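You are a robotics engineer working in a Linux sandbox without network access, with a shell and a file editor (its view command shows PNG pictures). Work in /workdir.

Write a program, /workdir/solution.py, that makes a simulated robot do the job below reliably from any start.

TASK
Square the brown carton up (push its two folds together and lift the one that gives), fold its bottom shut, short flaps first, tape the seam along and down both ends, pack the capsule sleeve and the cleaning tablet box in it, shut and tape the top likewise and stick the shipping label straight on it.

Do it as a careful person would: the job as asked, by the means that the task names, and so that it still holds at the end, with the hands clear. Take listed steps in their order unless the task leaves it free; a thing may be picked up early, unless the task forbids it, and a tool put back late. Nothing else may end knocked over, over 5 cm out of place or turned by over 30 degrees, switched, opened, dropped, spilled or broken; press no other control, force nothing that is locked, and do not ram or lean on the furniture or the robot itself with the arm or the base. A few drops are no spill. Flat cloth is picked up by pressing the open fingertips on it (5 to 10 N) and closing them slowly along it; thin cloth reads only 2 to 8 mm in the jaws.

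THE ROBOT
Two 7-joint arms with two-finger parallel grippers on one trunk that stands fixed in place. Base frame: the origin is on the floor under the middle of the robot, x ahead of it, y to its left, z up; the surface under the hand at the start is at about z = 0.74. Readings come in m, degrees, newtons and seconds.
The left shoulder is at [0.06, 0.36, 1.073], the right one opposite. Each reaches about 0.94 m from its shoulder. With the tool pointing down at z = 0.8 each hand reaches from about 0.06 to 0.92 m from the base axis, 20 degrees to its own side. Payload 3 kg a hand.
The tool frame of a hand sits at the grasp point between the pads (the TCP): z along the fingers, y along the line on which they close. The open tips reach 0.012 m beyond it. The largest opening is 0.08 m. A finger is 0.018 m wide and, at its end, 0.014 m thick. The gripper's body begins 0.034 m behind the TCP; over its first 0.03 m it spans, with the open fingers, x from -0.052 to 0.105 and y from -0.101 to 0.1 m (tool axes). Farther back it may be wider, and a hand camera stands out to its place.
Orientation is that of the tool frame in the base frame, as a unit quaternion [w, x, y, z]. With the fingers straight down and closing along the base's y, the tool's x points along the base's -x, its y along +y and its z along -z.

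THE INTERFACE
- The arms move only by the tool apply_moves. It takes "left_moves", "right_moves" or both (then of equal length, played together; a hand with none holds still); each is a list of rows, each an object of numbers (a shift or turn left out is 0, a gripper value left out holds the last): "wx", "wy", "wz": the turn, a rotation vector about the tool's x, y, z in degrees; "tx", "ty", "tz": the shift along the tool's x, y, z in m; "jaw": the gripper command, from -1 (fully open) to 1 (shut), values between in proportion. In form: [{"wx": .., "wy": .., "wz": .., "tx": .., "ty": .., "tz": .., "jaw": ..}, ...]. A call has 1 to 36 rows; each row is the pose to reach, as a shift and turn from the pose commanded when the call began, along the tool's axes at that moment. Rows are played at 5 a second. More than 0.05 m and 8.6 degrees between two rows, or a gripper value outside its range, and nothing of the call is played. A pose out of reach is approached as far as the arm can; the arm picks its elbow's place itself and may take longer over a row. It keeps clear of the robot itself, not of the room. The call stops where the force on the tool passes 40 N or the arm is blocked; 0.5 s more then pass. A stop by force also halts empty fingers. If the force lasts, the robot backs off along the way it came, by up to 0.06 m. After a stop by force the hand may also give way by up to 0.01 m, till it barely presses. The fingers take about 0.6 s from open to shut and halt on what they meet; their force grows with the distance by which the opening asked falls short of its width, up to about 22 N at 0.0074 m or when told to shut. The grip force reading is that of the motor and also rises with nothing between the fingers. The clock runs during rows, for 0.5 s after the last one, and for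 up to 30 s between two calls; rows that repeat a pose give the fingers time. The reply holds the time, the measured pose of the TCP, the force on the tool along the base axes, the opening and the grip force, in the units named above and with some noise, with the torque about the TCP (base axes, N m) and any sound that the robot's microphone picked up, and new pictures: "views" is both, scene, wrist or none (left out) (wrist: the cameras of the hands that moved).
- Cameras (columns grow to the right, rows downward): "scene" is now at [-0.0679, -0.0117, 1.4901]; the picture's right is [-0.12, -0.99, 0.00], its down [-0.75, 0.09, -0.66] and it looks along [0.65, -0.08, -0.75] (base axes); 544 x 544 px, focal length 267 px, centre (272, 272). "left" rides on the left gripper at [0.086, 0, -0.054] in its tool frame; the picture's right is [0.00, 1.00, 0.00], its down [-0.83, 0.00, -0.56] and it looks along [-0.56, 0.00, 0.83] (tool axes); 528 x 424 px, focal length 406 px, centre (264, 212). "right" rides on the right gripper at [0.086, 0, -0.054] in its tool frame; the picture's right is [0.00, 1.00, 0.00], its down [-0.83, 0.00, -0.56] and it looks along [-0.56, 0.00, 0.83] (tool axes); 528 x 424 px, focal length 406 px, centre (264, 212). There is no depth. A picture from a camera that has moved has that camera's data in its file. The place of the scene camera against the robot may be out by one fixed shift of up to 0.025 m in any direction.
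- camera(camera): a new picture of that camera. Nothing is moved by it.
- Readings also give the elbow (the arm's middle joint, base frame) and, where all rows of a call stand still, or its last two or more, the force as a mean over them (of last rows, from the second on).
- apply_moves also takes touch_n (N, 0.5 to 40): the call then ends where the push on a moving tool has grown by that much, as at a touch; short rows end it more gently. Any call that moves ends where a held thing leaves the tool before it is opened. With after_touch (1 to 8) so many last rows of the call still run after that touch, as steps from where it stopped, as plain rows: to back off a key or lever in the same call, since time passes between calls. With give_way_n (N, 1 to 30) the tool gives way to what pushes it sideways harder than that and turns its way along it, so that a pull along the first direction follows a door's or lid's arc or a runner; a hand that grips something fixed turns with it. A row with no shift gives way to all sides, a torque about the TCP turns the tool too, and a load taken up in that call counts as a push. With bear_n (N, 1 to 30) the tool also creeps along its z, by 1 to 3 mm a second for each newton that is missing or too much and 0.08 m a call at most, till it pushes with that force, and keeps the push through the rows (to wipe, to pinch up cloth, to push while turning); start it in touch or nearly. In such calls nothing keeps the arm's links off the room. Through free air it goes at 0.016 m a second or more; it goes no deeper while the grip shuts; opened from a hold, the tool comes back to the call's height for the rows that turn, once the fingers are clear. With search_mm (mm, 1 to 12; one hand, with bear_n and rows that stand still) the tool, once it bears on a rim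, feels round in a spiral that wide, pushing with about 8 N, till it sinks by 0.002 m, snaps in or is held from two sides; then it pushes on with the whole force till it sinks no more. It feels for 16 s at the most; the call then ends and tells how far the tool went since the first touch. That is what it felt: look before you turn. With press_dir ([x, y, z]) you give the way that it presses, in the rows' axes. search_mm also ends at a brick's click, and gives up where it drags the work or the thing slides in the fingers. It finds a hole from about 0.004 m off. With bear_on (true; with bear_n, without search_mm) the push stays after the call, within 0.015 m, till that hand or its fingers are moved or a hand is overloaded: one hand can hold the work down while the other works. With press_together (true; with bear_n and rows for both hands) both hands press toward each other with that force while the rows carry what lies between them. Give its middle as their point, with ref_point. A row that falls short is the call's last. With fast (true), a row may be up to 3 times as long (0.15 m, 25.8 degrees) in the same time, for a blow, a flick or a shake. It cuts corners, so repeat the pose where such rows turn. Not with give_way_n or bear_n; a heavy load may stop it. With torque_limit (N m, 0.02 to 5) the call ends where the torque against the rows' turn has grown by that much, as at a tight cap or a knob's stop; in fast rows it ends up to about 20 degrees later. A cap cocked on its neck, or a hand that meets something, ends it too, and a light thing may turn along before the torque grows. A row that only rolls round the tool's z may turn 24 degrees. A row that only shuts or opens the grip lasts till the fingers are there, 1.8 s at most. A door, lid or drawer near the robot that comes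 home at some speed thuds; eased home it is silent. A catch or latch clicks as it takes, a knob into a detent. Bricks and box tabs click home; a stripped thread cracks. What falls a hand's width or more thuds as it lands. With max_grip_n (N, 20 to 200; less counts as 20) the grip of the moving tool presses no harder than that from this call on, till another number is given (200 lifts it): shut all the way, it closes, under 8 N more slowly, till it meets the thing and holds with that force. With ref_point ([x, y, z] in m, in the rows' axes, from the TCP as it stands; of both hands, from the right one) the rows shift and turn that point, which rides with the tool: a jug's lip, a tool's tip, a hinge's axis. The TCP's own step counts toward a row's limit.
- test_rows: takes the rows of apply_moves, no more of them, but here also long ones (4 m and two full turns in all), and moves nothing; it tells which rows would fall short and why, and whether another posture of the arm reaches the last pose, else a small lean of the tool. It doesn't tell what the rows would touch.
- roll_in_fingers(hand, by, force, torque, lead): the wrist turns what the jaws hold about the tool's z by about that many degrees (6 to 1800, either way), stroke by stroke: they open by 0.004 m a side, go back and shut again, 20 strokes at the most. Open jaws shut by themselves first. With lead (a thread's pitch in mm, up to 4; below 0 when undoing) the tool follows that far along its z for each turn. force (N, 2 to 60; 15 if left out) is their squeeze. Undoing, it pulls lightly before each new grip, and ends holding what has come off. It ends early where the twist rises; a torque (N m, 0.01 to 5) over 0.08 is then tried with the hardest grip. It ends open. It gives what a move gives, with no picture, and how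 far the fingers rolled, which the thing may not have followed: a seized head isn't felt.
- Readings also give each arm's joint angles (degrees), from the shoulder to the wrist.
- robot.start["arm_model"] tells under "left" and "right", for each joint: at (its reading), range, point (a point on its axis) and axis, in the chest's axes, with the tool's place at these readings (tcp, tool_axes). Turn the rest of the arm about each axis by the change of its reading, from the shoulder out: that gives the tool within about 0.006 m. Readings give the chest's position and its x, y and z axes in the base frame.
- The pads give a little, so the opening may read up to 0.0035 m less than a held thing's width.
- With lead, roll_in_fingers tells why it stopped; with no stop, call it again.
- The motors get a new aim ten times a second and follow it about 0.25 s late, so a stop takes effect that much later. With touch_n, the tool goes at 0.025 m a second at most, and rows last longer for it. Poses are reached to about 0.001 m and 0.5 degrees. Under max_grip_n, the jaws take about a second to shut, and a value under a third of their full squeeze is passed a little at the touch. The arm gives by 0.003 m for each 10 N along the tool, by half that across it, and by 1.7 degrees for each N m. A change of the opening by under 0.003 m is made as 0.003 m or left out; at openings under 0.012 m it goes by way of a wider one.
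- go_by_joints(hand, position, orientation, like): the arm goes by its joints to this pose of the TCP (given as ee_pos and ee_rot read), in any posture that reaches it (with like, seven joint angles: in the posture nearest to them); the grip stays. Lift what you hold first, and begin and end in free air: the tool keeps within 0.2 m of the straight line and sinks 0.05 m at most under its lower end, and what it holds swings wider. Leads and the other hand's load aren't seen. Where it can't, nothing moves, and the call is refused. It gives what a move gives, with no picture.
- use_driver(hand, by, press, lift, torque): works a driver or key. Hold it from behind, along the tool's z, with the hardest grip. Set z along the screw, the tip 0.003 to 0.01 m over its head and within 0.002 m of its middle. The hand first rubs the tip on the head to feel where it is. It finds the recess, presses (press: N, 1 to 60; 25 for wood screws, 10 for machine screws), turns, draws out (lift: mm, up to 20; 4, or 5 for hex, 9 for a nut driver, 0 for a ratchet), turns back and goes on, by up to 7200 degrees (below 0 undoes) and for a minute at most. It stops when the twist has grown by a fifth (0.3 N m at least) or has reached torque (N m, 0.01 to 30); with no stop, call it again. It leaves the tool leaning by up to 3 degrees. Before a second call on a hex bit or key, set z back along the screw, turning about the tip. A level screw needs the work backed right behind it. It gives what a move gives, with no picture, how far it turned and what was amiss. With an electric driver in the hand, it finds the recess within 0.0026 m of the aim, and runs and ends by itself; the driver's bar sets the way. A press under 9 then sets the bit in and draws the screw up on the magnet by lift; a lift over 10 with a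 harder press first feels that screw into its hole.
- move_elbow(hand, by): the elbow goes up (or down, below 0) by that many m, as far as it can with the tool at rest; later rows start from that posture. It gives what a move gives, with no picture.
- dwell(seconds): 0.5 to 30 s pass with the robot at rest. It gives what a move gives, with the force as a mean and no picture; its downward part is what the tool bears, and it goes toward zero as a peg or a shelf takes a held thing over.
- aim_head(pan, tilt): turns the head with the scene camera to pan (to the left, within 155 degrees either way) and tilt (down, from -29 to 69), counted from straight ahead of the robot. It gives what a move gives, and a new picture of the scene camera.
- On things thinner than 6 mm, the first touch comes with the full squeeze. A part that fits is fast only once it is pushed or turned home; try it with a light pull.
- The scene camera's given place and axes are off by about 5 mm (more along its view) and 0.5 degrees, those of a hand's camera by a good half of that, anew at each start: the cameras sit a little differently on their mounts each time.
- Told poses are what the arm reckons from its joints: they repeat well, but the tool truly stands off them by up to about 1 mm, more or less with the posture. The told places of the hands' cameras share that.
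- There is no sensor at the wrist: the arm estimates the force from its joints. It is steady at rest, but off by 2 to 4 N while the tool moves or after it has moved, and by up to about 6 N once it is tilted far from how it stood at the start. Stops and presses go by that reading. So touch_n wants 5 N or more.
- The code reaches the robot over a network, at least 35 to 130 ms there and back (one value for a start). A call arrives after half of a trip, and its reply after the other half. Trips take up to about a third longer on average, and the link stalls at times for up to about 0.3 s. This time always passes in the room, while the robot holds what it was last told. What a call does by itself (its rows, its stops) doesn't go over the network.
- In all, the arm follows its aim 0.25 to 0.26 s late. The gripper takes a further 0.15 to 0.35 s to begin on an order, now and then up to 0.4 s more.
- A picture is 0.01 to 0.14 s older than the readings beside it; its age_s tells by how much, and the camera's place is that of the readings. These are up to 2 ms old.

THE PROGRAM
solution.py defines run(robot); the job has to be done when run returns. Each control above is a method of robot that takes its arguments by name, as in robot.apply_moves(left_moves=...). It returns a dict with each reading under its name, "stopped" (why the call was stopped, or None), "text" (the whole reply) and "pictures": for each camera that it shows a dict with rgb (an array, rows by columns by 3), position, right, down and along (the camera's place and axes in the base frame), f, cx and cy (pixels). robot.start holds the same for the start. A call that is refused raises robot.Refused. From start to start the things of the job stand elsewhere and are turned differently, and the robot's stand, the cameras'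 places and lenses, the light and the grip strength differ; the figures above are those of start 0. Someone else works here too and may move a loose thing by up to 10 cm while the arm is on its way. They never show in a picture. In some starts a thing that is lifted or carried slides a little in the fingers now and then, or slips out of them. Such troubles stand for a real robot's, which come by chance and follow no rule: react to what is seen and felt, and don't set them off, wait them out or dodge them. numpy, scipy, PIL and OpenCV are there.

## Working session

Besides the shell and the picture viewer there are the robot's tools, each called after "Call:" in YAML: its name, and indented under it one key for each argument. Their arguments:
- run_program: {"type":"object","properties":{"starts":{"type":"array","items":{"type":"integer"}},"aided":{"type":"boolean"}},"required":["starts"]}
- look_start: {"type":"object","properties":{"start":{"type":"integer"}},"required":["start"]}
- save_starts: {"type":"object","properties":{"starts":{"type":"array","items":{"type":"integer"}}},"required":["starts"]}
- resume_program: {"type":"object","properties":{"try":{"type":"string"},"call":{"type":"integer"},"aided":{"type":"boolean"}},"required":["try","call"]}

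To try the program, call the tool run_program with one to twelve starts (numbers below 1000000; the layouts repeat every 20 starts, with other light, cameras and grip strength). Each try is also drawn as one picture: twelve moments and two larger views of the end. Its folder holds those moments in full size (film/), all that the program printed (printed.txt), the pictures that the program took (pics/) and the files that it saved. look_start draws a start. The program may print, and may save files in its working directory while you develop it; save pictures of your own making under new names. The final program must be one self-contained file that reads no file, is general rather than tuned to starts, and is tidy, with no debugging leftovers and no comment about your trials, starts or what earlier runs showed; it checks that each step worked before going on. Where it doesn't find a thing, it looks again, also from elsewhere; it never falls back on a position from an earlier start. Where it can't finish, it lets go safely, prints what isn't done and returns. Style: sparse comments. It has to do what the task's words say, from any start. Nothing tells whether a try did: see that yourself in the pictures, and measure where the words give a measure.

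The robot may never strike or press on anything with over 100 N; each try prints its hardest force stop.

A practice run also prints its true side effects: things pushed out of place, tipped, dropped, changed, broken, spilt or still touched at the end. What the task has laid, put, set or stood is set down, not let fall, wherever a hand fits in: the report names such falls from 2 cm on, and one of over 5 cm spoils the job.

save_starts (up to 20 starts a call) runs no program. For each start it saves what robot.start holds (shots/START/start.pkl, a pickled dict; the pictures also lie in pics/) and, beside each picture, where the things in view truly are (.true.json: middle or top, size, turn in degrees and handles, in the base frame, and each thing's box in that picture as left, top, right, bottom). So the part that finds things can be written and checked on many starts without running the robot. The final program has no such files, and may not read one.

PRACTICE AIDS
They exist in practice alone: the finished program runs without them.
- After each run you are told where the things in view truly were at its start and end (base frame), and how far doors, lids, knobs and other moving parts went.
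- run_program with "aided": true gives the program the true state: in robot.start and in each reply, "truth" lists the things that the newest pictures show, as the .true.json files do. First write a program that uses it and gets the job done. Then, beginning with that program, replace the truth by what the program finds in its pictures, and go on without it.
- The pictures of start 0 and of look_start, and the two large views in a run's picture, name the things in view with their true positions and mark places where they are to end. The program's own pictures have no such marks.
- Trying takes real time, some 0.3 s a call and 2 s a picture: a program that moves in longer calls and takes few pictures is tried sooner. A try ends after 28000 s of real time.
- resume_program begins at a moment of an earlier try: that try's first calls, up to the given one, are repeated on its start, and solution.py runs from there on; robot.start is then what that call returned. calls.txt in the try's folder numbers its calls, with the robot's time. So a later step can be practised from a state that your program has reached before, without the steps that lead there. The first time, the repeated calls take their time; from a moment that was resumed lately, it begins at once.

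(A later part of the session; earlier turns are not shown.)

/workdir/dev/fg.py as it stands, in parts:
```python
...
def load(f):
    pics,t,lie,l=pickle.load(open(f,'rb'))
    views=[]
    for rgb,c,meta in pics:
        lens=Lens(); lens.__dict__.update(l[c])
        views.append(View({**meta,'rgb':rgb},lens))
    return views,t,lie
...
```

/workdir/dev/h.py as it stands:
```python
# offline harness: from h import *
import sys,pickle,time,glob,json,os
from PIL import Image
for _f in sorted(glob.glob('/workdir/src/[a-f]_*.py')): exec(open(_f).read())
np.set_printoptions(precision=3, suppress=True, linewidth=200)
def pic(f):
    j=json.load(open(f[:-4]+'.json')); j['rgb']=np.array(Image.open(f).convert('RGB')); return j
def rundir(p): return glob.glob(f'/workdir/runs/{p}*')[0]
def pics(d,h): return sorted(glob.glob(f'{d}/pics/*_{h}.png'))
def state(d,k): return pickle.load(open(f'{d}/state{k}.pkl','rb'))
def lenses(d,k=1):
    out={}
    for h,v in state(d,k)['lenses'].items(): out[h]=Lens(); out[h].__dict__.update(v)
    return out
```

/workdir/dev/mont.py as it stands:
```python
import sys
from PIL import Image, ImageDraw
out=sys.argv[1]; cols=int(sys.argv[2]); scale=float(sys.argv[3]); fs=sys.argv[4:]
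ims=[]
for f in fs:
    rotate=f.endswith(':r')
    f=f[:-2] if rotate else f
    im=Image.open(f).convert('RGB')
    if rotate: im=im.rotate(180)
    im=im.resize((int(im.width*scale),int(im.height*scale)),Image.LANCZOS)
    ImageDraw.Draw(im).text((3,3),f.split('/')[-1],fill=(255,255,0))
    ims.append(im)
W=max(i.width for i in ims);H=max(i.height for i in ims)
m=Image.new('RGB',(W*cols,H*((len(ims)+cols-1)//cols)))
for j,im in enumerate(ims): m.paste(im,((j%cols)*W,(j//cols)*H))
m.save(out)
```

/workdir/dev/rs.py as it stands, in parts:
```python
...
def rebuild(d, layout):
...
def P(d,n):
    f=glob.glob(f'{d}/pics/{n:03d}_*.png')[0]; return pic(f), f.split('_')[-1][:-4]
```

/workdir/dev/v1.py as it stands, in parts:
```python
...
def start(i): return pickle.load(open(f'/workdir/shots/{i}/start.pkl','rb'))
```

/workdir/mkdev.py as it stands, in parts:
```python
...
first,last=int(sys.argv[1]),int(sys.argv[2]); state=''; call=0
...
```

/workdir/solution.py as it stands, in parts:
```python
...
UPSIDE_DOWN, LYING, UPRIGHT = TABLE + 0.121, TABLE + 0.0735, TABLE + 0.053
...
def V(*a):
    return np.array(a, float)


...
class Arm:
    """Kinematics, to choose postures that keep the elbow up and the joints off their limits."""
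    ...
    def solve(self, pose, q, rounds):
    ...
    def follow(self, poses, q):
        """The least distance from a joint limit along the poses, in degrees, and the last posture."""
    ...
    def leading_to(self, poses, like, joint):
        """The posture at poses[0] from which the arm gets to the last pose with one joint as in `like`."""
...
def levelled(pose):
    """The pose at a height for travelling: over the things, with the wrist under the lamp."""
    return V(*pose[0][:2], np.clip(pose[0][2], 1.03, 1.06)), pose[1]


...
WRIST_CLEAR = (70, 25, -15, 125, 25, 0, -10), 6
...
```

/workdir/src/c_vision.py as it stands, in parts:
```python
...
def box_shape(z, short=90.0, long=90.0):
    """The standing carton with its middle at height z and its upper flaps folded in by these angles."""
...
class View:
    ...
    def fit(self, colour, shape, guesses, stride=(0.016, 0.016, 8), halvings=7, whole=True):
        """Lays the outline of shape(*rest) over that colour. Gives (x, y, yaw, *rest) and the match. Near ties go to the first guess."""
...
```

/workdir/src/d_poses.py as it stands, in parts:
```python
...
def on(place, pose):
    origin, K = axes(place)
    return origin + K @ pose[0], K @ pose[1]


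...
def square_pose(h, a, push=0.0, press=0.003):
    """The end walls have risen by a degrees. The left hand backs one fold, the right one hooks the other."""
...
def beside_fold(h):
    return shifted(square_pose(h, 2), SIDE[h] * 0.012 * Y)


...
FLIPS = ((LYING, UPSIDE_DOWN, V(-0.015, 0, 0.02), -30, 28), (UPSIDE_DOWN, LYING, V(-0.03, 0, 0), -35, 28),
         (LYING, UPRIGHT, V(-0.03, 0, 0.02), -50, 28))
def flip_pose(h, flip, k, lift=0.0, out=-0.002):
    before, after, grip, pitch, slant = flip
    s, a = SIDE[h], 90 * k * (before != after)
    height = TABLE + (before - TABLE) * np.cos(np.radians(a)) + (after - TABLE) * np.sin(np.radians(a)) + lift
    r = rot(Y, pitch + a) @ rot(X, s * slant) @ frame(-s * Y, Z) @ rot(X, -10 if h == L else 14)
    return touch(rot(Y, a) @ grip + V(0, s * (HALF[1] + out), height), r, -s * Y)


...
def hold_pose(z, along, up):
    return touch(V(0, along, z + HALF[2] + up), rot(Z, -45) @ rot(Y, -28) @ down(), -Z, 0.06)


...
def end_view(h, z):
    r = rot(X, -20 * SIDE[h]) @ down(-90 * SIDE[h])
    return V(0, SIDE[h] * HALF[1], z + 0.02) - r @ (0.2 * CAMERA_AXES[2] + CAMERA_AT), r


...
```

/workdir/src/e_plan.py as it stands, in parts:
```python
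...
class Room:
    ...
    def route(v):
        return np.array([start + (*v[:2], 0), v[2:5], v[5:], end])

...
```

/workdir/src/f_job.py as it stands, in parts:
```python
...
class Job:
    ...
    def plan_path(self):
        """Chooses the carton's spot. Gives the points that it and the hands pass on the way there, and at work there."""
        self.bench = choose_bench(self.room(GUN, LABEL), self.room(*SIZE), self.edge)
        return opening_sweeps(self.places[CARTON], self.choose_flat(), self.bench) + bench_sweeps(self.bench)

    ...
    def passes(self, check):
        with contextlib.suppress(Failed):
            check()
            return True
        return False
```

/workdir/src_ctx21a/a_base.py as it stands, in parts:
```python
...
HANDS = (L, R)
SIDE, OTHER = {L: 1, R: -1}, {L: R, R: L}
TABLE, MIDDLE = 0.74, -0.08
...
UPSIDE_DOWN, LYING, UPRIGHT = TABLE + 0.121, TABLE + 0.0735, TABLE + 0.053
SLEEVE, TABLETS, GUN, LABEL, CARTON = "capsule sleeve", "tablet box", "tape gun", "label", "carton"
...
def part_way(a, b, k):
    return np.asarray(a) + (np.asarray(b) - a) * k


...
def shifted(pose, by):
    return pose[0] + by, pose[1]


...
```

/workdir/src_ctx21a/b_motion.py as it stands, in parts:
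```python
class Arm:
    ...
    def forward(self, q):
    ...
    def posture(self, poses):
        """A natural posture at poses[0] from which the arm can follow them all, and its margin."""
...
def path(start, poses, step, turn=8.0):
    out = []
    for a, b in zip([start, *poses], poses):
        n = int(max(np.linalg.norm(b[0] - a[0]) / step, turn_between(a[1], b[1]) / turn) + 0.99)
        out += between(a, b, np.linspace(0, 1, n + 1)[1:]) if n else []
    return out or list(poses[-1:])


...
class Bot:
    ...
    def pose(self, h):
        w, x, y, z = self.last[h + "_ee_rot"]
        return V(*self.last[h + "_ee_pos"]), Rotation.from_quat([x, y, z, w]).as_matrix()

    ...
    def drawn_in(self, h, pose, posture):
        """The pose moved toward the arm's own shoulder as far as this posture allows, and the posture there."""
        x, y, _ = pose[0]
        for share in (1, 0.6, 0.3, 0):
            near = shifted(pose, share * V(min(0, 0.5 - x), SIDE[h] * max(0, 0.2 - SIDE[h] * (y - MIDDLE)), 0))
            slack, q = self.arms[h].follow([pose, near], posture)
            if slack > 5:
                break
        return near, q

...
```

View /tmp/l.png

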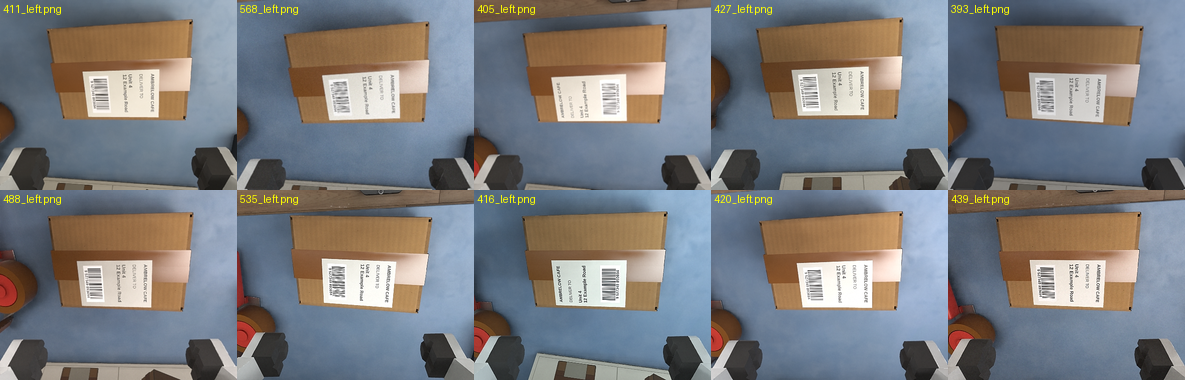

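```bash
cd /workdir && a=runs/175_start11014/pics; b=runs/175_start11011/pics; python dev/mont.py /tmp/m.png 4 0.55 $a/181_left.png $a/183_right.png $b/098_left.png $b/100_left.png $b/102_left.png $b/109_left.png $b/118_left.png $b/123_left.png $b/140_left.png $b/145_left.png $b/172_left.png $b/183_left.png $b/192_left.png $b/211_left.png $b/231_left.png $b/241_left.png; sed -n 141,210p runs/175_start11011/calls.txt | awk '{printf "%s:%s:%s ", $1,$2,substr($4,1,2)}'
```

```text
141:367.4:ca 142:369.2:ap 143:371.7:go 144:372.9:ap 145:374.9:ap 146:375.0:ca 147:377.1:ap 148:378.3:ap 149:381.6:go 150:384.3:ap 151:384.4:ca 152:385.5:ap 153:386.7:ap 154:392.2:go 155:393.4:ap 156:394.6:ap 157:396.6:go 158:399.4:ap 159:399.4:ca 160:401.2:ap 161:403.4:go 162:404.6:ap 163:406.6:ap 164:406.8:ca 165:408.8:ap 166:410.1:ap 167:413.4:go 168:415.9:ap 169:416.0:ca 170:416.9:ap 171:418.2:ap 172:423.7:go 173:424.9:ap 174:426.1:ap 175:428.1:go 176:430.7:ap 177:430.7:ca 178:432.6:ap 179:434.8:go 180:435.9:ap 181:438.0:ap 182:438.1:ca 183:440.2:ap 184:441.4:ap 185:444.7:go 186:447.2:ap 187:447.3:ca 188:448.3:ap 189:449.6:ap 190:455.0:go 191:456.2:ap 192:457.4:ap 193:459.4:go 194:462.0:ap 195:462.1:ca 196:463.9:ap 197:466.1:go 198:467.3:ap 199:469.1:ap 200:469.2:ca 201:471.3:ap 202:472.5:ap 203:475.7:go 204:478.2:ap 205:478.3:ca 206:479.8:ap 207:482.1:ap 208:483.9:ap 209:486.0:ap 210:488.0:ap 
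```

View /tmp/m.png

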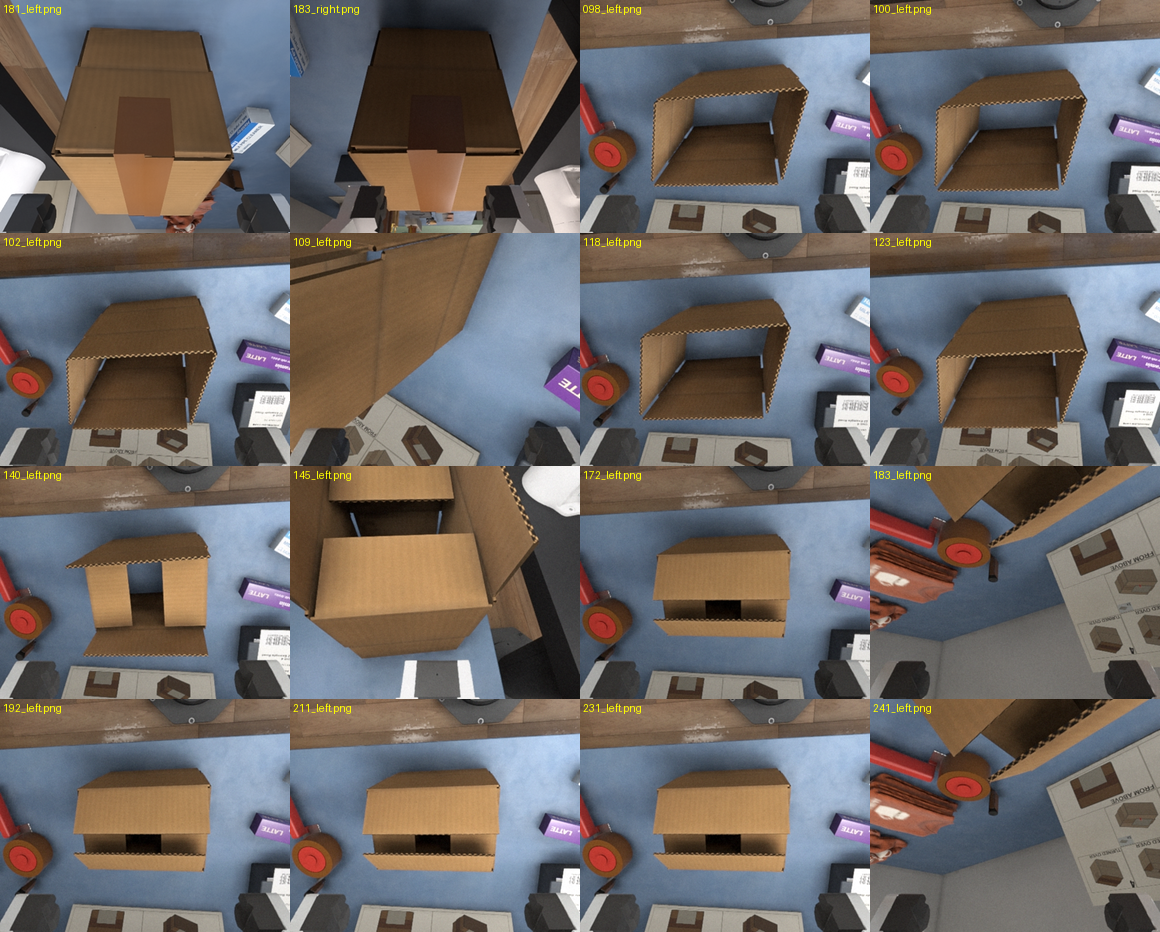

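```bash
cd /workdir && grep -n "WRIST_CLEAR\|ELBOW_OUT =" src/*.py; grep -n "def hold_pose" -A8 src/d_poses.py; sed -n 1,66p src/b_motion.py
cat > dev/mkstate5.py <<'E'
import sys; sys.path.insert(0,'/workdir/dev')
from rs import *
d='runs/175_start11011'
job=rebuild(d,11); places=dict(job.places); job.plan_path()
for n in (172,192,211,231):
    p,h=P(d,n); f,m=View(p,job.lenses[h],job.edge).fit(CARTON,partial(box_shape,UPSIDE_DOWN),[(*job.bench,85,50)],(0.016,0.016,6,0,0)); print(n,f.round(4),m)
    if n==172: places[CARTON]=f[:3]
print(job.bench)
pickle.dump({"call":151,"start":{n:job.start[n] for n in ("arm_model","chest position")},"aim":None,"lenses":{c:l.__dict__ for c,l in job.lenses.items()},
  "job":dict(places=places,shapes={CARTON:box_shape(UPSIDE_DOWN,85,50)},edge=job.edge,clutter=job.clutter,bench=job.bench)},open(d+'/state6.pkl','wb'))
E
python dev/mkstate5.py
cat > dev/x_hold.py <<'E'


def tape(self, z):
    bot, place = self.bot, self.places[CARTON]
    print("at", bot.pose(L)[0], bot.last["left_joint angles"], "aim", on(place, hold_pose(z, -0.053, 0.055))[0])
    self.passes(partial(bot.move, L, on(place, hold_pose(z, -0.053, 0.055)), gap=0.08))
    print("\n".join(l for l in bot.last["text"].split("\n") if not l.startswith(("right", "truth", "chest", "head")))[:1500])
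    raise SystemExit


Job.tape = tape
E
TRIES=1 ./x.sh dev/x_hold.py 6 7 175_start11011
```

```text
src/d_poses.py:9:WRIST_CLEAR = (70, 25, -15, 125, 25, 0, -10), 6
src/d_poses.py:10:ELBOW_OUT = (-90, -60, 115, 158, 120, 48, -88), 1
src/f_job.py:521:        bot.enter({L: holding(-0.053, 0.13, 0)}, like=WRIST_CLEAR)
108:def hold_pose(z, along, up):
109-    return touch(V(0, along, z + HALF[2] + up), rot(Z, -45) @ rot(Y, -28) @ down(), -Z, 0.06)
110-
111-
112-def gun_grasp():
113-    return GUN_GRIP + GUN_Z * Z, GUN_TOOL
114-
115-
116-def gun_pose(z, along, up, pitch=-85, slid=0.0):
class Arm:
    """Kinematics, to choose postures that keep the elbow up and the joints off their limits."""

    def __init__(self, model, chest):
        self.q0 = np.radians(model["at"])
        self.low, self.high = np.radians(model["range"]).T
        self.low[3] = max(self.low[3], np.radians(35))
        self.points = np.array(model["point"]) + chest
        self.axes = np.array([unit(a) for a in model["axis"]])
        self.tcp = np.array(model["tcp"]) + chest
        self.tool = Rotation.from_matrix(np.array(model["tool_axes"]).T).as_matrix()

    def forward(self, q):
        r, t, points, spins = np.eye(3), np.zeros(3), [], []
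        for point, axis, angle in zip(self.points, self.axes, np.degrees(q - self.q0)):
            points.append(r @ point + t)
            spins.append(r @ axis)
            m = rot(spins[-1], angle)
            r, t = m @ r, m @ (t - points[-1]) + points[-1]
        p = r @ self.tcp + t
        return p, r @ self.tool, np.vstack([np.cross(spins, p - points).T, 0.3 * np.transpose(spins)])

    def solve(self, pose, q, rounds):
        for _ in range(rounds):
            at, tool, jac = self.forward(q)
            miss = np.r_[pose[0] - at, 0.3 * Rotation.from_matrix(pose[1] @ tool.T).as_rotvec()]
            if np.linalg.norm(miss) < 3e-4:
                break
            dq = jac.T @ np.linalg.solve(jac @ jac.T + 1e-4 * np.eye(6), miss)
            q = np.clip(q + dq * min(1, 0.4 / abs(dq).max()), self.low, self.high)
        return q, np.linalg.norm(miss)

    def follow(self, poses, q):
        """The least distance from a joint limit along the poses, in degrees, and the last posture."""
        least = 180.0
        for pose in poses[:1] + path(poses[0], poses[1:], 0.07, 16):
            q, miss = self.solve(pose, q, 12)
            least = min(least, np.degrees(np.minimum(q - self.low, self.high - q)).min() - 1000 * miss)
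            if least < -10:
                break
        return least, q

    def posture(self, poses):
        """A natural posture at poses[0] from which the arm can follow them all, and its margin."""
        found = []
        for twist, roll in itertools.product((0, 70, -70), (-150, -45, 60)):
            q = np.radians([20, 10, 0, 130, twist, 60, roll])
            for _ in range(3):
                q[2] = 0
                q, miss = self.solve(poses[0], q, 15)
            if all(abs(q - other).max() > 0.3 for other in found):
                found.append(q)
        margins = [self.follow(poses, q)[0] for q in found]
        costs = [abs(q[2]) + abs(q[0]) / 2 + max(0, abs(q[4]) - 1.8) + max(0, -q[5]) / 2 - min(m, 20) / 50 + 3 * (m < 0)
                 for q, m in zip(found, margins)]
        return found[np.argmin(costs)], margins[np.argmin(costs)]

    def leading_to(self, poses, like, joint):
        """The posture at poses[0] from which the arm gets to the last pose with one joint as in `like`."""
        q = np.radians(like)
        for _ in range(10):
            q[joint] = np.radians(like[joint])
            q = self.solve(poses[-1], q, 15)[0]
        return self.follow(poses[::-1], q)[::-1]


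172 [ 0.413 -0.13   1.    85.    50.   ] 0.9268311129801529
192 [ 0.414 -0.13   0.625 85.    50.   ] 0.9208064537890266
211 [ 0.413 -0.131  0.719 85.    50.   ] 0.9303365263656737
231 [ 0.414 -0.13   1.    85.    50.   ] 0.9199565948693971
[ 0.42 -0.13 -2.  ]
175_start11011 call 151
```

Call:
resume_program:
  try: "175_start11011"
  call: 151

```text
start 11011: the program ran to its end; ended at 385 s after 1 calls; force stops 0; side effects: none; picture: runs/176_start11011/film.png
truly, at the start (base frame, m): capsule sleeve middle [0.482, 0.165, 0.76], turned -106.0 degrees; brown carton inside top [0.4, -0.1, 0.813], turned -90.0 degrees; cleaning tablet box middle [0.633, -0.168, 0.757], turned 64.0 degrees; shipping label middle [0.595, 0.16, 0.815], turned -90.0 degrees; label feeder middle [0.621, 0.16, 0.777], turned -90.0 degrees; long dark post middle [0.615, 0.355, 0.832], turned -90.0 degrees; long dark post middle [0.615, 0.405, 0.832], turned -90.0 degrees; brown carton back top flap middle [0.531, -0.24, 0.751], turned to 0.0 degrees (shut 90.0, open 0.0); red tape gun middle [0.509, -0.476, 0.769], turned 10.0 degrees; brown carton back wall middle [0.445, -0.24, 0.751], turned to 178.0 degrees (shut 90.0, open 0.0); brass thumb nut middle [0.535, 0.36, 0.75], turned -90.0 degrees; leaflet middle [0.819, -0.17, 0.873], turned -90.0 degrees; short pale post middle [0.615, 0.455, 0.818], turned -90.0 degrees; brown carton back bottom flap middle [0.359, -0.24, 0.751], turned to 0.0 degrees (shut 90.0, open 0.0); brown carton left top flap middle [0.527, -0.07, 0.748], turned to 0.0 degrees (shut 90.0, open 0.0); brass thumb nut middle [0.535, 0.415, 0.75], turned -90.0 degrees
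truly, at the end (base frame, m): brown carton middle [0.341, -0.128, 0.861], turned -90.0 degrees; capsule sleeve middle [0.482, 0.165, 0.76], turned -106.0 degrees; cleaning tablet box middle [0.381, 0.2, 0.757], turned 60.0 degrees; shipping label middle [0.595, 0.16, 0.815], turned -90.0 degrees; brown carton back bottom flap middle [0.457, -0.133, 0.934], turned to 51.4 degrees (shut 90.0, open 0.0); brown carton front bottom flap middle [0.369, -0.128, 0.934], turned to 52.2 degrees (shut 90.0, open 0.0); brown carton right bottom flap middle [0.415, -0.197, 0.904], turned to 97.2 degrees (shut 90.0, open 0.0); brown carton left bottom flap middle [0.411, -0.064, 0.909], turned to 88.5 degrees (shut 90.0, open 0.0); brown carton right wall middle [0.414, -0.232, 0.861], turned to 87.8 degrees (shut 90.0, open 0.0); brown carton back wall middle [0.485, -0.132, 0.861], turned to 92.2 degrees (shut 90.0, open 0.0); brown carton left wall middle [0.412, -0.028, 0.861], turned to 87.8 degrees (shut 90.0, open 0.0); brown carton right top flap middle [0.413, -0.232, 0.779], turned to -0.0 degrees (shut 90.0, open 0.0); brown carton front top flap middle [0.342, -0.128, 0.775], turned to 1.1 degrees (shut 90.0, open 0.0); brown carton left top flap middle [0.412, -0.028, 0.779], turned to -0.0 degrees (shut 90.0, open 0.0); red tape gun middle [0.509, -0.476, 0.769], turned 10.0 degrees; folded orange t-shirt middle [0.521, -0.685, 0.791], turned -90.0 degrees
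truly, parts that move: brown carton back top flap turns from 90 (shut) to 0 (open) degrees: 0 at the start, 0 to 2.1 on the way, 1.4 at the end; brown carton back wall turns from 90 (shut) to 0 (open) degrees: 178 at the start, 48 to 178 on the way, 92.2 at the end; brown carton back bottom flap turns from 90 (shut) to 0 (open) degrees: 0 at the start, -1 to 87.5 on the way, 51.4 at the end; brown carton left top flap turns from 90 (shut) to 0 (open) degrees: 0 at the start, 0 to 0 on the way, -0 at the end; brown carton front top flap turns from 90 (shut) to 0 (open) degrees: 0 at the start, 0 to 1.4 on the way, 1.1 at the end; brown carton front bottom flap turns from 90 (shut) to 0 (open) degrees: 0 at the start, -1 to 88.8 on the way, 52.2 at the end; brown carton left wall turns from 90 (shut) to 0 (open) degrees: 2 at the start, 2 to 132 on the way, 87.8 at the end; brown carton left bottom flap turns from 90 (shut) to 0 (open) degrees: 0 at the start, 0 to 142.5 on the way, 88.5 at the end
6 tape the bottom t0 c151
at [ 0.416 -0.186  1.059] [163.9, -43.4, -94.2, 114.3, -71.6, 51.7, 56.6] aim [ 0.416 -0.185  0.984]
  ! 152 left hand out of reach, approached as far as the arm can: row 1 (row 1: joint 1 at its end (1 is at the shoulder); short by 0.028 m and 0.0 degrees)
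time_s: 385.3
left_ee_pos: [0.416, -0.1848, 1.0488]
left_ee_rot: [0.224, 0.365, 0.899, -0.091]
left_contact_force: [0.2, -3.5, -0.2]
left_ft_torque: [0.38, 0.01, 0.03]
left_finger_gap: 0.0796
left_finger_force: 0.0
left_joint angles: [163.7, -51.0, -91.4, 114.5, -78.8, 56.9, 58.9]
left_elbow: [0.3201, 0.35, 1.2701]
left hand out of reach, approached as far as the arm can: row 1 (row 1: joint 1 at its end (1 is at the shoulder); short by 0.028 m and 0.0 degrees)
left joints allow a turn about the tool's z of: [260.0, -60.0]
```

```bash
cd /workdir && cp final_v11.py solution.py && cmp solution.py final_v11.py && echo "solution restored to v11"
```

```text
solution restored to v11
```

```bash
cd /workdir && cmp solution.py final_v11.py
cat > dev/lead.py <<'E'
import sys; sys.path.insert(0,'/workdir/dev')
from h import *
start=pickle.load(open('/workdir/shots/11/start.pkl','rb'))
arm=Arm(start['arm_model'][L],np.array(start['chest position']))
print(np.degrees(arm.low).round(),np.degrees(arm.high).round())
def poses(place,z):
    r=[on(V(*place),hold_pose(z,-0.053,up)) for up in (0.13,0)]
    return [levelled(r[0]),*r]
for place in ((0.413,-0.13,1.0),(0.414,-0.13,0.625),(0.42,-0.13,-2),(0.43,-0.1,-2)):
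    P=poses(place,UPSIDE_DOWN); q,m=arm.leading_to(P,*WRIST_CLEAR)
    a,b=arm.follow(P,q)
    print(place,np.degrees(q).round(),round(m,1),'end',np.degrees(b).round(),round(a,1))
    q=np.radians(WRIST_CLEAR[0])
    for i in range(10):
        q[6]=np.radians(-10); q,miss=arm.solve(P[-1],q,15)
        if place[0]==0.413: print('   ',np.degrees(q).round(),round(miss,4))
for z in (UPSIDE_DOWN,UPRIGHT):
    for x in (0.405,0.415,0.425,0.44,0.46):
        print(z,x,[ '%d/%d'%(np.degrees(r[0][0]),r[1]) for y in (-0.18,-0.15,-0.13,-0.1,-0.07,-0.04) for r in [arm.leading_to(poses((x,y,1),z),*WRIST_CLEAR)]])
E
python dev/lead.py; grep -h "^  hold " runs/1[3-6]*/log.txt | tail -8
```

```text
[-164.  -99. -164.   35. -164.  -33. -209.] [164.  99. 164. 174. 164. 179. 119.]
(0.413, -0.13, 1.0) [118.  16. -62. 120.  16.  26.   4.] 44.0 end [ 99.  28. -39. 122.  35.  11. -10.] 44.2
    [ 91.  25. -32. 123.  21.   9.   1.] 0.0
    [ 93.  25. -33. 123.  25.   9.  -2.] 0.0
    [ 94.  26. -35. 123.  27.  10.  -4.] 0.0002
    [ 95.  26. -36. 123.  29.  10.  -6.] 0.0002
    [ 96.  27. -37. 122.  31.  10.  -7.] 0.0001
    [ 97.  27. -37. 122.  32.  11.  -7.] 0.0001
    [ 97.  27. -38. 122.  32.  11.  -8.] 0.0
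    [ 98.  27. -38. 122.  33.  11.  -8.] 0.0
    [ 98.  27. -38. 122.  34.  11.  -9.] 0.0
    [ 98.  28. -38. 122.  34.  11.  -9.] 0.0
(0.414, -0.13, 0.625) [117.  16. -61. 120.  15.  25.   4.] 43.8 end [ 98.  28. -39. 122.  35.  11. -10.] 44.0
(0.42, -0.13, -2) [108.  13. -52. 120.  11.  25.   3.] 42.6 end [ 93.  26. -33. 122.  32.  10. -12.] 43.1
(0.43, -0.1, -2) [103.   8. -49. 124.   4.  23.   5.] 40.1 end [ 88.  22. -30. 126.  31.   8. -14.] 40.7
0.861 0.405 ['115/47', '118/45', '121/42', '128/35', '154/9', '121/34']
0.861 0.415 ['112/49', '115/46', '117/44', '121/40', '130/33', '127/35']
0.861 0.425 ['109/50', '111/46', '112/44', '115/41', '120/38', '119/35']
0.861 0.44 ['105/50', '106/46', '106/44', '107/41', '108/38', '107/36']
0.861 0.46 ['99/50', '99/47', '99/45', '98/42', '96/39', '92/37']
0.793 0.405 ['110/41', '111/37', '113/35', '116/31', '123/28', '128/25']
0.793 0.415 ['107/42', '108/38', '109/35', '111/31', '114/28', '117/25']
0.793 0.425 ['104/42', '105/38', '105/35', '106/32', '107/28', '108/26']
0.793 0.44 ['100/42', '100/38', '99/36', '99/32', '98/29', '96/27']
0.793 0.46 ['95/43', '94/39', '92/37', '91/33', '88/30', '83/28']
  hold [ 80 31 -18 123 41  1 -22] [0 1 8] 0.0000
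  hold [ 91 29 -35 119 30 12 -5] [-1 3 10] 0.0000
  hold [ 83 37 -26 116 38  5 -12] [0 4 7] 0.0000
  hold [ 93 25 -35 124 34  9 -13] [-2 -1 11] 0.0000
  hold [ 79 32 -20 121 36  1 -15] [-1 0 9] 0.1000
  hold [ 158 -38 -108 131 -86  32  68] [-1 0 12] 0.0000
  hold [100 16 -42 138 34  3 -14] [-4 4 13] 0.0000
  hold [ 90 18 -33 134 33  4 -17] [ 1 3 12] 0.1000
```

```bash
cd /workdir && grep -h "^  hold \[" runs/*/log.txt | sed 's/[][]/ /g' | awk '{print int($2/10)*10}' | sort -n | uniq -c | tr '\n' ';'; echo; grep -B4 -E "^  hold \[ ?1[2-6][0-9]" runs/1[2-6]*/log.txt | cut -c1-170 | tail -24
cat > dev/lead2.py <<'E'
import sys; sys.path.insert(0,'/workdir/dev')
from h import *
start=pickle.load(open('/workdir/shots/11/start.pkl','rb'))
bot=Bot.__new__(Bot); bot.arms={L:Arm(start['arm_model'][L],np.array(start['chest position']))}; arm=bot.arms[L]
for place in ((0.413,-0.13,1.0),(0.414,-0.13,1.0),(0.42,-0.13,-2),(0.43,-0.1,-2),(0.42,-0.07,-2)):
    r=[on(V(*place),hold_pose(UPSIDE_DOWN,-0.053,up)) for up in (0.13,0)]; P=[levelled(r[0]),*r]
    q,m=arm.leading_to(P,*WRIST_CLEAR); aside,post=bot.drawn_in(L,P[0],q)
    back=arm.follow([aside,P[0]],post)
    print(place,'best',np.degrees(q).round(),'aside',aside[0],np.degrees(post).round(),'back',np.degrees(back[1]).round(),round(back[0]))
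E
python dev/lead2.py
```

```text
     11 0;      9 50;     23 60;     33 70;     51 80;     25 90;      2 100;      1 150;
runs/166_start8016/log.txt-  J 146 l 46 -12 0 134 17 65 35 > -2 -42 2 158 2 64 -2 low 1.04 lamp 0.12
runs/166_start8016/log.txt-  tap 0.456 -0.328 [-8.9] m0.76 err -0 -1 0.1 
runs/166_start8016/log.txt-  J 152 l -2 -42 2 158 2 64 -2 > 87 -52 -57 156 -60 41 29 low 1.04 lamp 0.18
runs/166_start8016/log.txt-  confirm car [-6 11 0] 0.6943
runs/166_start8016/log.txt:  hold [ 158 -38 -108 131 -86  32  68] [-1 0 12] 0.0000
(0.413, -0.13, 1.0) best [118.  16. -62. 120.  16.  26.   4.] aside [0.416 0.12  1.059] [ 86. -50. -56. 156. -59.  40.  29.] back [ 164.  -26. -106.  117.  -53.   38.   49.] -51
(0.414, -0.13, 1.0) best [118.  16. -62. 120.  16.  26.   4.] aside [0.417 0.12  1.059] [ 85. -49. -55. 156. -58.  39.  28.] back [ 164.  -26. -106.  117.  -53.   38.   49.] -53
(0.42, -0.13, -2) best [108.  13. -52. 120.  11.  25.   3.] aside [0.42  0.12  1.059] [ 82. -46. -54. 156. -52.  35.  21.] back [119.  18. -63. 119.  22.  26.  -4.] 17
(0.43, -0.1, -2) best [103.   8. -49. 124.   4.  23.   5.] aside [0.43  0.12  1.059] [ 79. -41. -52. 156. -46.  31.  16.] back [117.  11. -63. 124.  14.  24.  -1.] 18
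(0.42, -0.07, -2) best [110.   1. -56. 130.  -7.  22.  12.] aside [0.42  0.12  1.059] [ 80. -44. -52. 157. -50.  34.  20.] back [126.   1. -72. 130.  -6.  22.  12.] 17
```

```bash
cd /workdir && grep -n "HOME =\|ASIDE =\|MIDDLE" src/a_base.py src/d_poses.py | head -5; cat > dev/lead3.py <<'E'
import sys; sys.path.insert(0,'/workdir/dev')
from h import *
start=pickle.load(open('/workdir/shots/11/start.pkl','rb'))
arm=Arm(start['arm_model'][L],np.array(start['chest position']))
home=np.radians([-2,-42,2,158,2,64,-2])
for z in (UPSIDE_DOWN,UPRIGHT):
  for place in ((0.405,-0.15,3),(0.413,-0.13,1.0),(0.42,-0.13,-2),(0.43,-0.1,-2),(0.42,-0.07,-2),(0.41,-0.06,2),(0.42,-0.05,-8),(0.465,-0.16,-2),(0.44,-0.11,4)):
    r=[on(V(*place),hold_pose(z,-0.053,up)) for up in (0.13,0)]; P=[levelled(r[0]),*r]
    best,m=arm.leading_to(P,*WRIST_CLEAR); x,y,_=P[0][0]; out=''
    for share in (1,0.6,0.3,0):
        near=shifted(P[0],share*V(min(0,0.5-x),max(0,0.2-(y-MIDDLE)),0))
        s,q=arm.follow([P[0],near],best); b,q2=arm.follow([near,*P],q)
        way=np.array([arm.forward(part_way(home,q,k))[0] for k in np.linspace(0,1,11)])
        out+=' | %.1f j2 %3d out %3d back %3d ymin %.2f zmin %.2f'%(share,np.degrees(q[1]),s,b,way[:,1].min(),way[:,2].min()) if share else ''
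    print(z,place,out)
E
python dev/lead3.py
```

```text
src/a_base.py:16:TABLE, MIDDLE = 0.74, -0.08
src/d_poses.py:4:HOME = {L: (V(0.38, 0.36, 1.06), down()), R: (V(0.38, -0.46, 1.06), down())}
src/d_poses.py:5:ASIDE = {L: (V(0.42, 0.54, 1.06), down()), R: (V(0.42, -0.6, 1.06), down())}
0.861 (0.405, -0.15, 3)  | 1.0 j2  31 out -10 back  -4 ymin -0.00 zmin 0.88 | 0.6 j2  31 out -10 back  -1 ymin -0.00 zmin 0.88 | 0.3 j2  11 out   6 back   6 ymin -0.11 zmin 0.96
0.861 (0.413, -0.13, 1.0)  | 1.0 j2 -50 out  17 back -51 ymin 0.12 zmin 1.06 | 0.6 j2 -29 out  22 back -51 ymin -0.00 zmin 1.06 | 0.3 j2 -10 out  33 back  33 ymin -0.09 zmin 1.05
0.861 (0.42, -0.13, -2)  | 1.0 j2 -45 out  17 back  17 ymin 0.12 zmin 1.06 | 0.6 j2 -25 out  28 back  28 ymin -0.00 zmin 1.06 | 0.3 j2  -7 out  39 back  39 ymin -0.09 zmin 1.05
0.861 (0.43, -0.1, -2)  | 1.0 j2 -41 out  17 back  17 ymin 0.12 zmin 1.06 | 0.6 j2 -23 out  27 back  27 ymin 0.01 zmin 1.06 | 0.3 j2  -8 out  37 back  37 ymin -0.07 zmin 1.06
0.861 (0.42, -0.07, -2)  | 1.0 j2 -44 out  17 back  17 ymin 0.12 zmin 1.06 | 0.6 j2 -27 out  25 back  25 ymin 0.02 zmin 1.06 | 0.3 j2 -14 out  34 back  34 ymin -0.05 zmin 1.06
0.861 (0.41, -0.06, 2)  | 1.0 j2  46 out  -8 back   0 ymin 0.12 zmin 0.83 | 0.6 j2  36 out  -8 back   0 ymin 0.03 zmin 0.86 | 0.3 j2  23 out  -9 back  -1 ymin -0.04 zmin 0.90
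0.861 (0.42, -0.05, -8)  | 1.0 j2 -34 out  13 back  13 ymin 0.12 zmin 1.06 | 0.6 j2 -21 out  21 back  21 ymin 0.03 zmin 1.06 | 0.3 j2 -12 out  30 back  30 ymin -0.04 zmin 1.06
0.861 (0.465, -0.16, -2)  | 1.0 j2 -32 out  21 back  21 ymin 0.12 zmin 1.06 | 0.6 j2 -12 out  33 back  33 ymin -0.01 zmin 1.06 | 0.3 j2   4 out  47 back  47 ymin -0.11 zmin 1.05
0.861 (0.44, -0.11, 4)  | 1.0 j2 -43 out  21 back -33 ymin 0.12 zmin 1.06 | 0.6 j2 -25 out  31 back  31 ymin 0.01 zmin 1.06 | 0.3 j2  -7 out  40 back  40 ymin -0.08 zmin 1.05
0.793 (0.405, -0.15, 3)  | 1.0 j2  43 out  -9 back   0 ymin 0.12 zmin 0.83 | 0.6 j2  25 out  -9 back  -1 ymin -0.00 zmin 0.88 | 0.3 j2   7 out  19 back  19 ymin -0.11 zmin 0.97
0.793 (0.413, -0.13, 1.0)  | 1.0 j2 -42 out  15 back  15 ymin 0.12 zmin 1.03 | 0.6 j2 -22 out  27 back  27 ymin -0.00 zmin 1.03 | 0.3 j2  -4 out  37 back  36 ymin -0.09 zmin 1.02
0.793 (0.42, -0.13, -2)  | 1.0 j2 -38 out  14 back  14 ymin 0.12 zmin 1.03 | 0.6 j2 -18 out  26 back  26 ymin -0.00 zmin 1.03 | 0.3 j2  -1 out  37 back  35 ymin -0.09 zmin 1.03
0.793 (0.43, -0.1, -2)  | 1.0 j2 -33 out  15 back  15 ymin 0.12 zmin 1.03 | 0.6 j2 -17 out  25 back  25 ymin 0.01 zmin 1.03 | 0.3 j2  -3 out  35 back  32 ymin -0.07 zmin 1.03
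0.793 (0.42, -0.07, -2)  | 1.0 j2 -36 out  14 back  14 ymin 0.12 zmin 1.03 | 0.6 j2 -20 out  23 back  23 ymin 0.02 zmin 1.03 | 0.3 j2  -8 out  31 back  29 ymin -0.05 zmin 1.03
0.793 (0.41, -0.06, 2)  | 1.0 j2 -43 out  15 back  15 ymin 0.12 zmin 1.03 | 0.6 j2 -27 out  24 back  24 ymin 0.03 zmin 1.03 | 0.3 j2 -15 out  32 back  29 ymin -0.04 zmin 1.03
0.793 (0.42, -0.05, -8)  | 1.0 j2 -29 out  11 back  11 ymin 0.12 zmin 1.03 | 0.6 j2 -17 out  19 back  19 ymin 0.03 zmin 1.03 | 0.3 j2  -8 out  28 back  25 ymin -0.04 zmin 1.03
0.793 (0.465, -0.16, -2)  | 1.0 j2 -25 out  19 back  19 ymin 0.12 zmin 1.03 | 0.6 j2  -7 out  32 back  32 ymin -0.01 zmin 1.03 | 0.3 j2   7 out  46 back  40 ymin -0.11 zmin 1.03
0.793 (0.44, -0.11, 4)  | 1.0 j2 -37 out  19 back  19 ymin 0.12 zmin 1.03 | 0.6 j2 -19 out  29 back  29 ymin 0.01 zmin 1.03 | 0.3 j2   0 out  38 back  37 ymin -0.08 zmin 1.01
```

```bash
cd /workdir && cat > dev/lead4.py <<'E'
import sys; sys.path.insert(0,'/workdir/dev')
from h import *
start=pickle.load(open('/workdir/shots/11/start.pkl','rb'))
arms={h:Arm(start['arm_model'][h],np.array(start['chest position'])) for h in HANDS}
def shares(h,route,like=None):
    arm=arms[h]; P=[levelled(route[0]),*route]
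    best,_=arm.posture(P) if like is None else arm.leading_to(P,*like)
    x,y,_=P[0][0]; old=None
    for share in (1,0.6,0.3,0):
        near=shifted(P[0],share*V(min(0,0.5-x),SIDE[h]*max(0,0.2-SIDE[h]*(y-MIDDLE)),0))
        s,q=arm.follow([P[0],near],best)
        if s>5 and old is None: old=share
        if min(s,arm.follow([near,P[0]],q)[0])>5: break
    return (0 if old is None else old),share
rng=np.random.default_rng(1); n=collections.Counter(); ch=collections.Counter()
for _ in range(25):
    p=V(rng.uniform(0.41,0.46),rng.uniform(-0.17,-0.05),rng.uniform(-8,4)); flat=V(rng.uniform(0.41,0.5),rng.uniform(-0.18,0.02),rng.uniform(-8,20))
    jobs=[]
    for h in HANDS:
        jobs+=[('square',h,[on(flat,shifted(beside_fold(h),0.012*Z)),*(on(flat,square_pose(h,a)) for a in (45,90))],None)]
        jobs+=[('flip%d'%i,h,[on(p,flip_pose(h,f,*v)) for v in ((0,0.08,0.045),(0,),(0.3,0.015),(0.6,0.015),(1,))],None) for i,f in enumerate(FLIPS)]
        for z in (UPSIDE_DOWN,UPRIGHT):
            for name,f,s,l in (('short',short_pose,0,140),('long',long_pose,0 if z==UPSIDE_DOWN else -75,92),('spread',spread_pose,0,115)):
                jobs+=[(name,h,[on(p,shifted(f(z,h,s,0.015),0.03*Z)),*(on(p,f(z,h,a)) for a in (s,10,90,l))],None)]
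            jobs+=[('end',h,[on(p,end_view(h,z))],None)]
    jobs+=[('hold',L,[on(p,hold_pose(z,-0.053,u)) for u in (0.13,0)],WRIST_CLEAR) for z in (UPSIDE_DOWN,UPRIGHT)]
    for name,h,r,like in jobs:
        a,b=shares(h,r,like); n[name]+=1; ch[name,h,a,b]+=a!=b
print(dict(n)); print({k:v for k,v in ch.items() if v})
E
time python dev/lead4.py
```

```text
{'square': 50, 'flip0': 50, 'flip1': 50, 'flip2': 50, 'short': 100, 'long': 100, 'spread': 100, 'end': 100, 'hold': 50}
{('hold', 'left', 1, 0.6): 1}
real	0m26.499s
user	0m26.638s
sys	0m0.040s
```

```bash
cd /workdir && cp -r src src_ctx21b && python - <<'E'
def sub(f,a,b):
    s=open(f).read(); assert s.count(a)==1,(f,a); open(f,'w').write(s.replace(a,b))
sub('src/b_motion.py','''        """The pose moved toward the arm's own shoulder as far as this posture allows, and the posture there."""''',
'''        """The pose moved toward the arm's own shoulder as far as this posture allows both ways, and the posture there."""''')
sub('src/b_motion.py','''            if slack > 5:
                break
        return near, q''','''            if slack > 5 and self.arms[h].follow([near, pose], q)[0] > 5:
                break
        return near, q''')
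import pickle
f='runs/175_start11011/state6.pkl'; s=pickle.load(open(f,'rb')); s['call']=141; pickle.dump(s,open(f,'wb'))
E
TRIES=1 ./mkdev.py 6 7 175_start11011
```

```text
175_start11011 call 141
```

Call:
resume_program:
  try: "175_start11011"
  call: 141

```text
start 11011: the program ran to its end; ended at 632 s after 128 calls; force stops 0; side effects: none; picture: runs/177_start11011/film.png
truly, at the start (base frame, m): capsule sleeve middle [0.482, 0.165, 0.76], turned -106.0 degrees; brown carton inside top [0.4, -0.1, 0.813], turned -90.0 degrees; cleaning tablet box middle [0.633, -0.168, 0.757], turned 64.0 degrees; shipping label middle [0.595, 0.16, 0.815], turned -90.0 degrees; label feeder middle [0.621, 0.16, 0.777], turned -90.0 degrees; long dark post middle [0.615, 0.355, 0.832], turned -90.0 degrees; long dark post middle [0.615, 0.405, 0.832], turned -90.0 degrees; brown carton back top flap middle [0.531, -0.24, 0.751], turned to 0.0 degrees (shut 90.0, open 0.0); red tape gun middle [0.509, -0.476, 0.769], turned 10.0 degrees; brown carton back wall middle [0.445, -0.24, 0.751], turned to 178.0 degrees (shut 90.0, open 0.0); brass thumb nut middle [0.535, 0.36, 0.75], turned -90.0 degrees; leaflet middle [0.819, -0.17, 0.873], turned -90.0 degrees; short pale post middle [0.615, 0.455, 0.818], turned -90.0 degrees; brown carton back bottom flap middle [0.359, -0.24, 0.751], turned to 0.0 degrees (shut 90.0, open 0.0); brown carton left top flap middle [0.527, -0.07, 0.748], turned to 0.0 degrees (shut 90.0, open 0.0); brass thumb nut middle [0.535, 0.415, 0.75], turned -90.0 degrees
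truly, at the end (base frame, m): brown carton middle [0.338, -0.124, 0.861], turned -86.0 degrees; capsule sleeve middle [0.482, 0.165, 0.76], turned -106.0 degrees; brown carton inside top [0.41, -0.119, 0.906], turned -86.0 degrees; cleaning tablet box middle [0.381, 0.2, 0.757], turned 60.0 degrees; shipping label middle [0.595, 0.16, 0.815], turned -90.0 degrees; brown carton left bottom flap middle [0.405, -0.056, 0.908], turned to 91.0 degrees (shut 90.0, open 0.0); brown carton right bottom flap middle [0.416, -0.188, 0.904], turned to 97.2 degrees (shut 90.0, open 0.0); brown carton left wall middle [0.404, -0.02, 0.861], turned to 87.5 degrees (shut 90.0, open 0.0); brown carton right wall middle [0.417, -0.224, 0.861], turned to 87.5 degrees (shut 90.0, open 0.0); brown carton front bottom flap middle [0.374, -0.121, 0.912], turned to 90.4 degrees (shut 90.0, open 0.0); brown carton back bottom flap middle [0.446, -0.123, 0.912], turned to 90.4 degrees (shut 90.0, open 0.0); brown carton left top flap middle [0.404, -0.02, 0.779], turned to -0.0 degrees (shut 90.0, open 0.0); brown carton right top flap middle [0.417, -0.224, 0.779], turned to -0.0 degrees (shut 90.0, open 0.0); brown carton back wall middle [0.482, -0.12, 0.861], turned to 92.5 degrees (shut 90.0, open 0.0); brown carton front top flap middle [0.339, -0.124, 0.775], turned to 0.1 degrees (shut 90.0, open 0.0); brown carton back top flap middle [0.481, -0.12, 0.775], turned to 1.5 degrees (shut 90.0, open 0.0)
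truly, parts that move: brown carton back top flap turns from 90 (shut) to 0 (open) degrees: 0 at the start, 0 to 2.1 on the way, 1.5 at the end; brown carton back wall turns from 90 (shut) to 0 (open) degrees: 178 at the start, 48 to 178 on the way, 92.5 at the end; brown carton back bottom flap turns from 90 (shut) to 0 (open) degrees: 0 at the start, -1 to 90.5 on the way, 90.4 at the end; brown carton left top flap turns from 90 (shut) to 0 (open) degrees: 0 at the start, 0 to 0 on the way, -0 at the end; brown carton front top flap turns from 90 (shut) to 0 (open) degrees: 0 at the start, -0.3 to 1.4 on the way, 0.1 at the end; brown carton front bottom flap turns from 90 (shut) to 0 (open) degrees: 0 at the start, -1 to 90.4 on the way, 90.4 at the end; brown carton left wall turns from 90 (shut) to 0 (open) degrees: 2 at the start, 2 to 132 on the way, 87.5 at the end; brown carton left bottom flap turns from 90 (shut) to 0 (open) degrees: 0 at the start, 0 to 142.5 on the way, 91 at the end
6 tape the bottom t0 c141
  tap 0.419 -0.510 [10.2] m0.83 err ? 
  confirm car [-1 5 -1] 0.7223
  hold [ 95 26 -36 123 29 10 -5] [ 0 -3 8] 0.1000
  confirm tap [-0.75 0.  0. ] 0.8561
  ! 160 stopped in row 4 (right hand): the held thing left the tool; the commanded pose is now the measured 
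Trouble in the step 'tape the bottom': the arm was stopped: stopped in row 4 (right hand): the held thing left the tool; the commanded pose is now the measured one
  TROUBLE c160 ['tape', 'take_gun', 'move', 'move_all', 'play', 'take']
[(array([ 0.416, -0.185,  0.931]), [95.5, 26.2, -35.9, 122.7, 28.8, 9.8, -5.2]), (array([ 0.489, -0.5  ,  0.889]), [0.8, 1.2, -15.3, 153.7, 39.4, 12.1, -62.3])]
  car 0.409 -0.124 [4.] m0.92 err ? 
  fallen 189 0.436 -0.532 14 z0.769 p1 r0 m0.91 4 | true None
  fallen 206 0.421 -0.513 11 z0.769 p1 r0 m0.91 4 | true None
  car 0.409 -0.124 [ 3.2 85.  50. ] m0.92 err ? 
  tap 0.420 -0.512 [10.8] m0.83 err ? 
  confirm car [-1 7 0] 0.6588
  hold [101 28 -41 123 34 11 -6] [1 0 8] 0.1000
  confirm tap [2 0 0] 0.7995
  gun [ 18 42 27 78 29 121 50] 31.1000
  roll [-2 4 -5] heard: rip, rip
  roll [ 0 -2 -4] heard: rip
  roll [-1 -1 -3] 
  slid -0.0032 10.0000
  roll [-3 0 13] heard: rip, rip, rip
  roll [-2 0 7] heard: rip, rip, rip, rip
  hold2 [ 0 0 10]
  roll [-2 -9 -1] heard: rip
  roll [ 0 -8 -2] heard: rip, rip
  roll [-1 0 -2] heard: snap
  car 0.411 -0.122 [ 4. 90. 90.] m0.88 err ? 
  tails [0.455 0.305]
END 7
```

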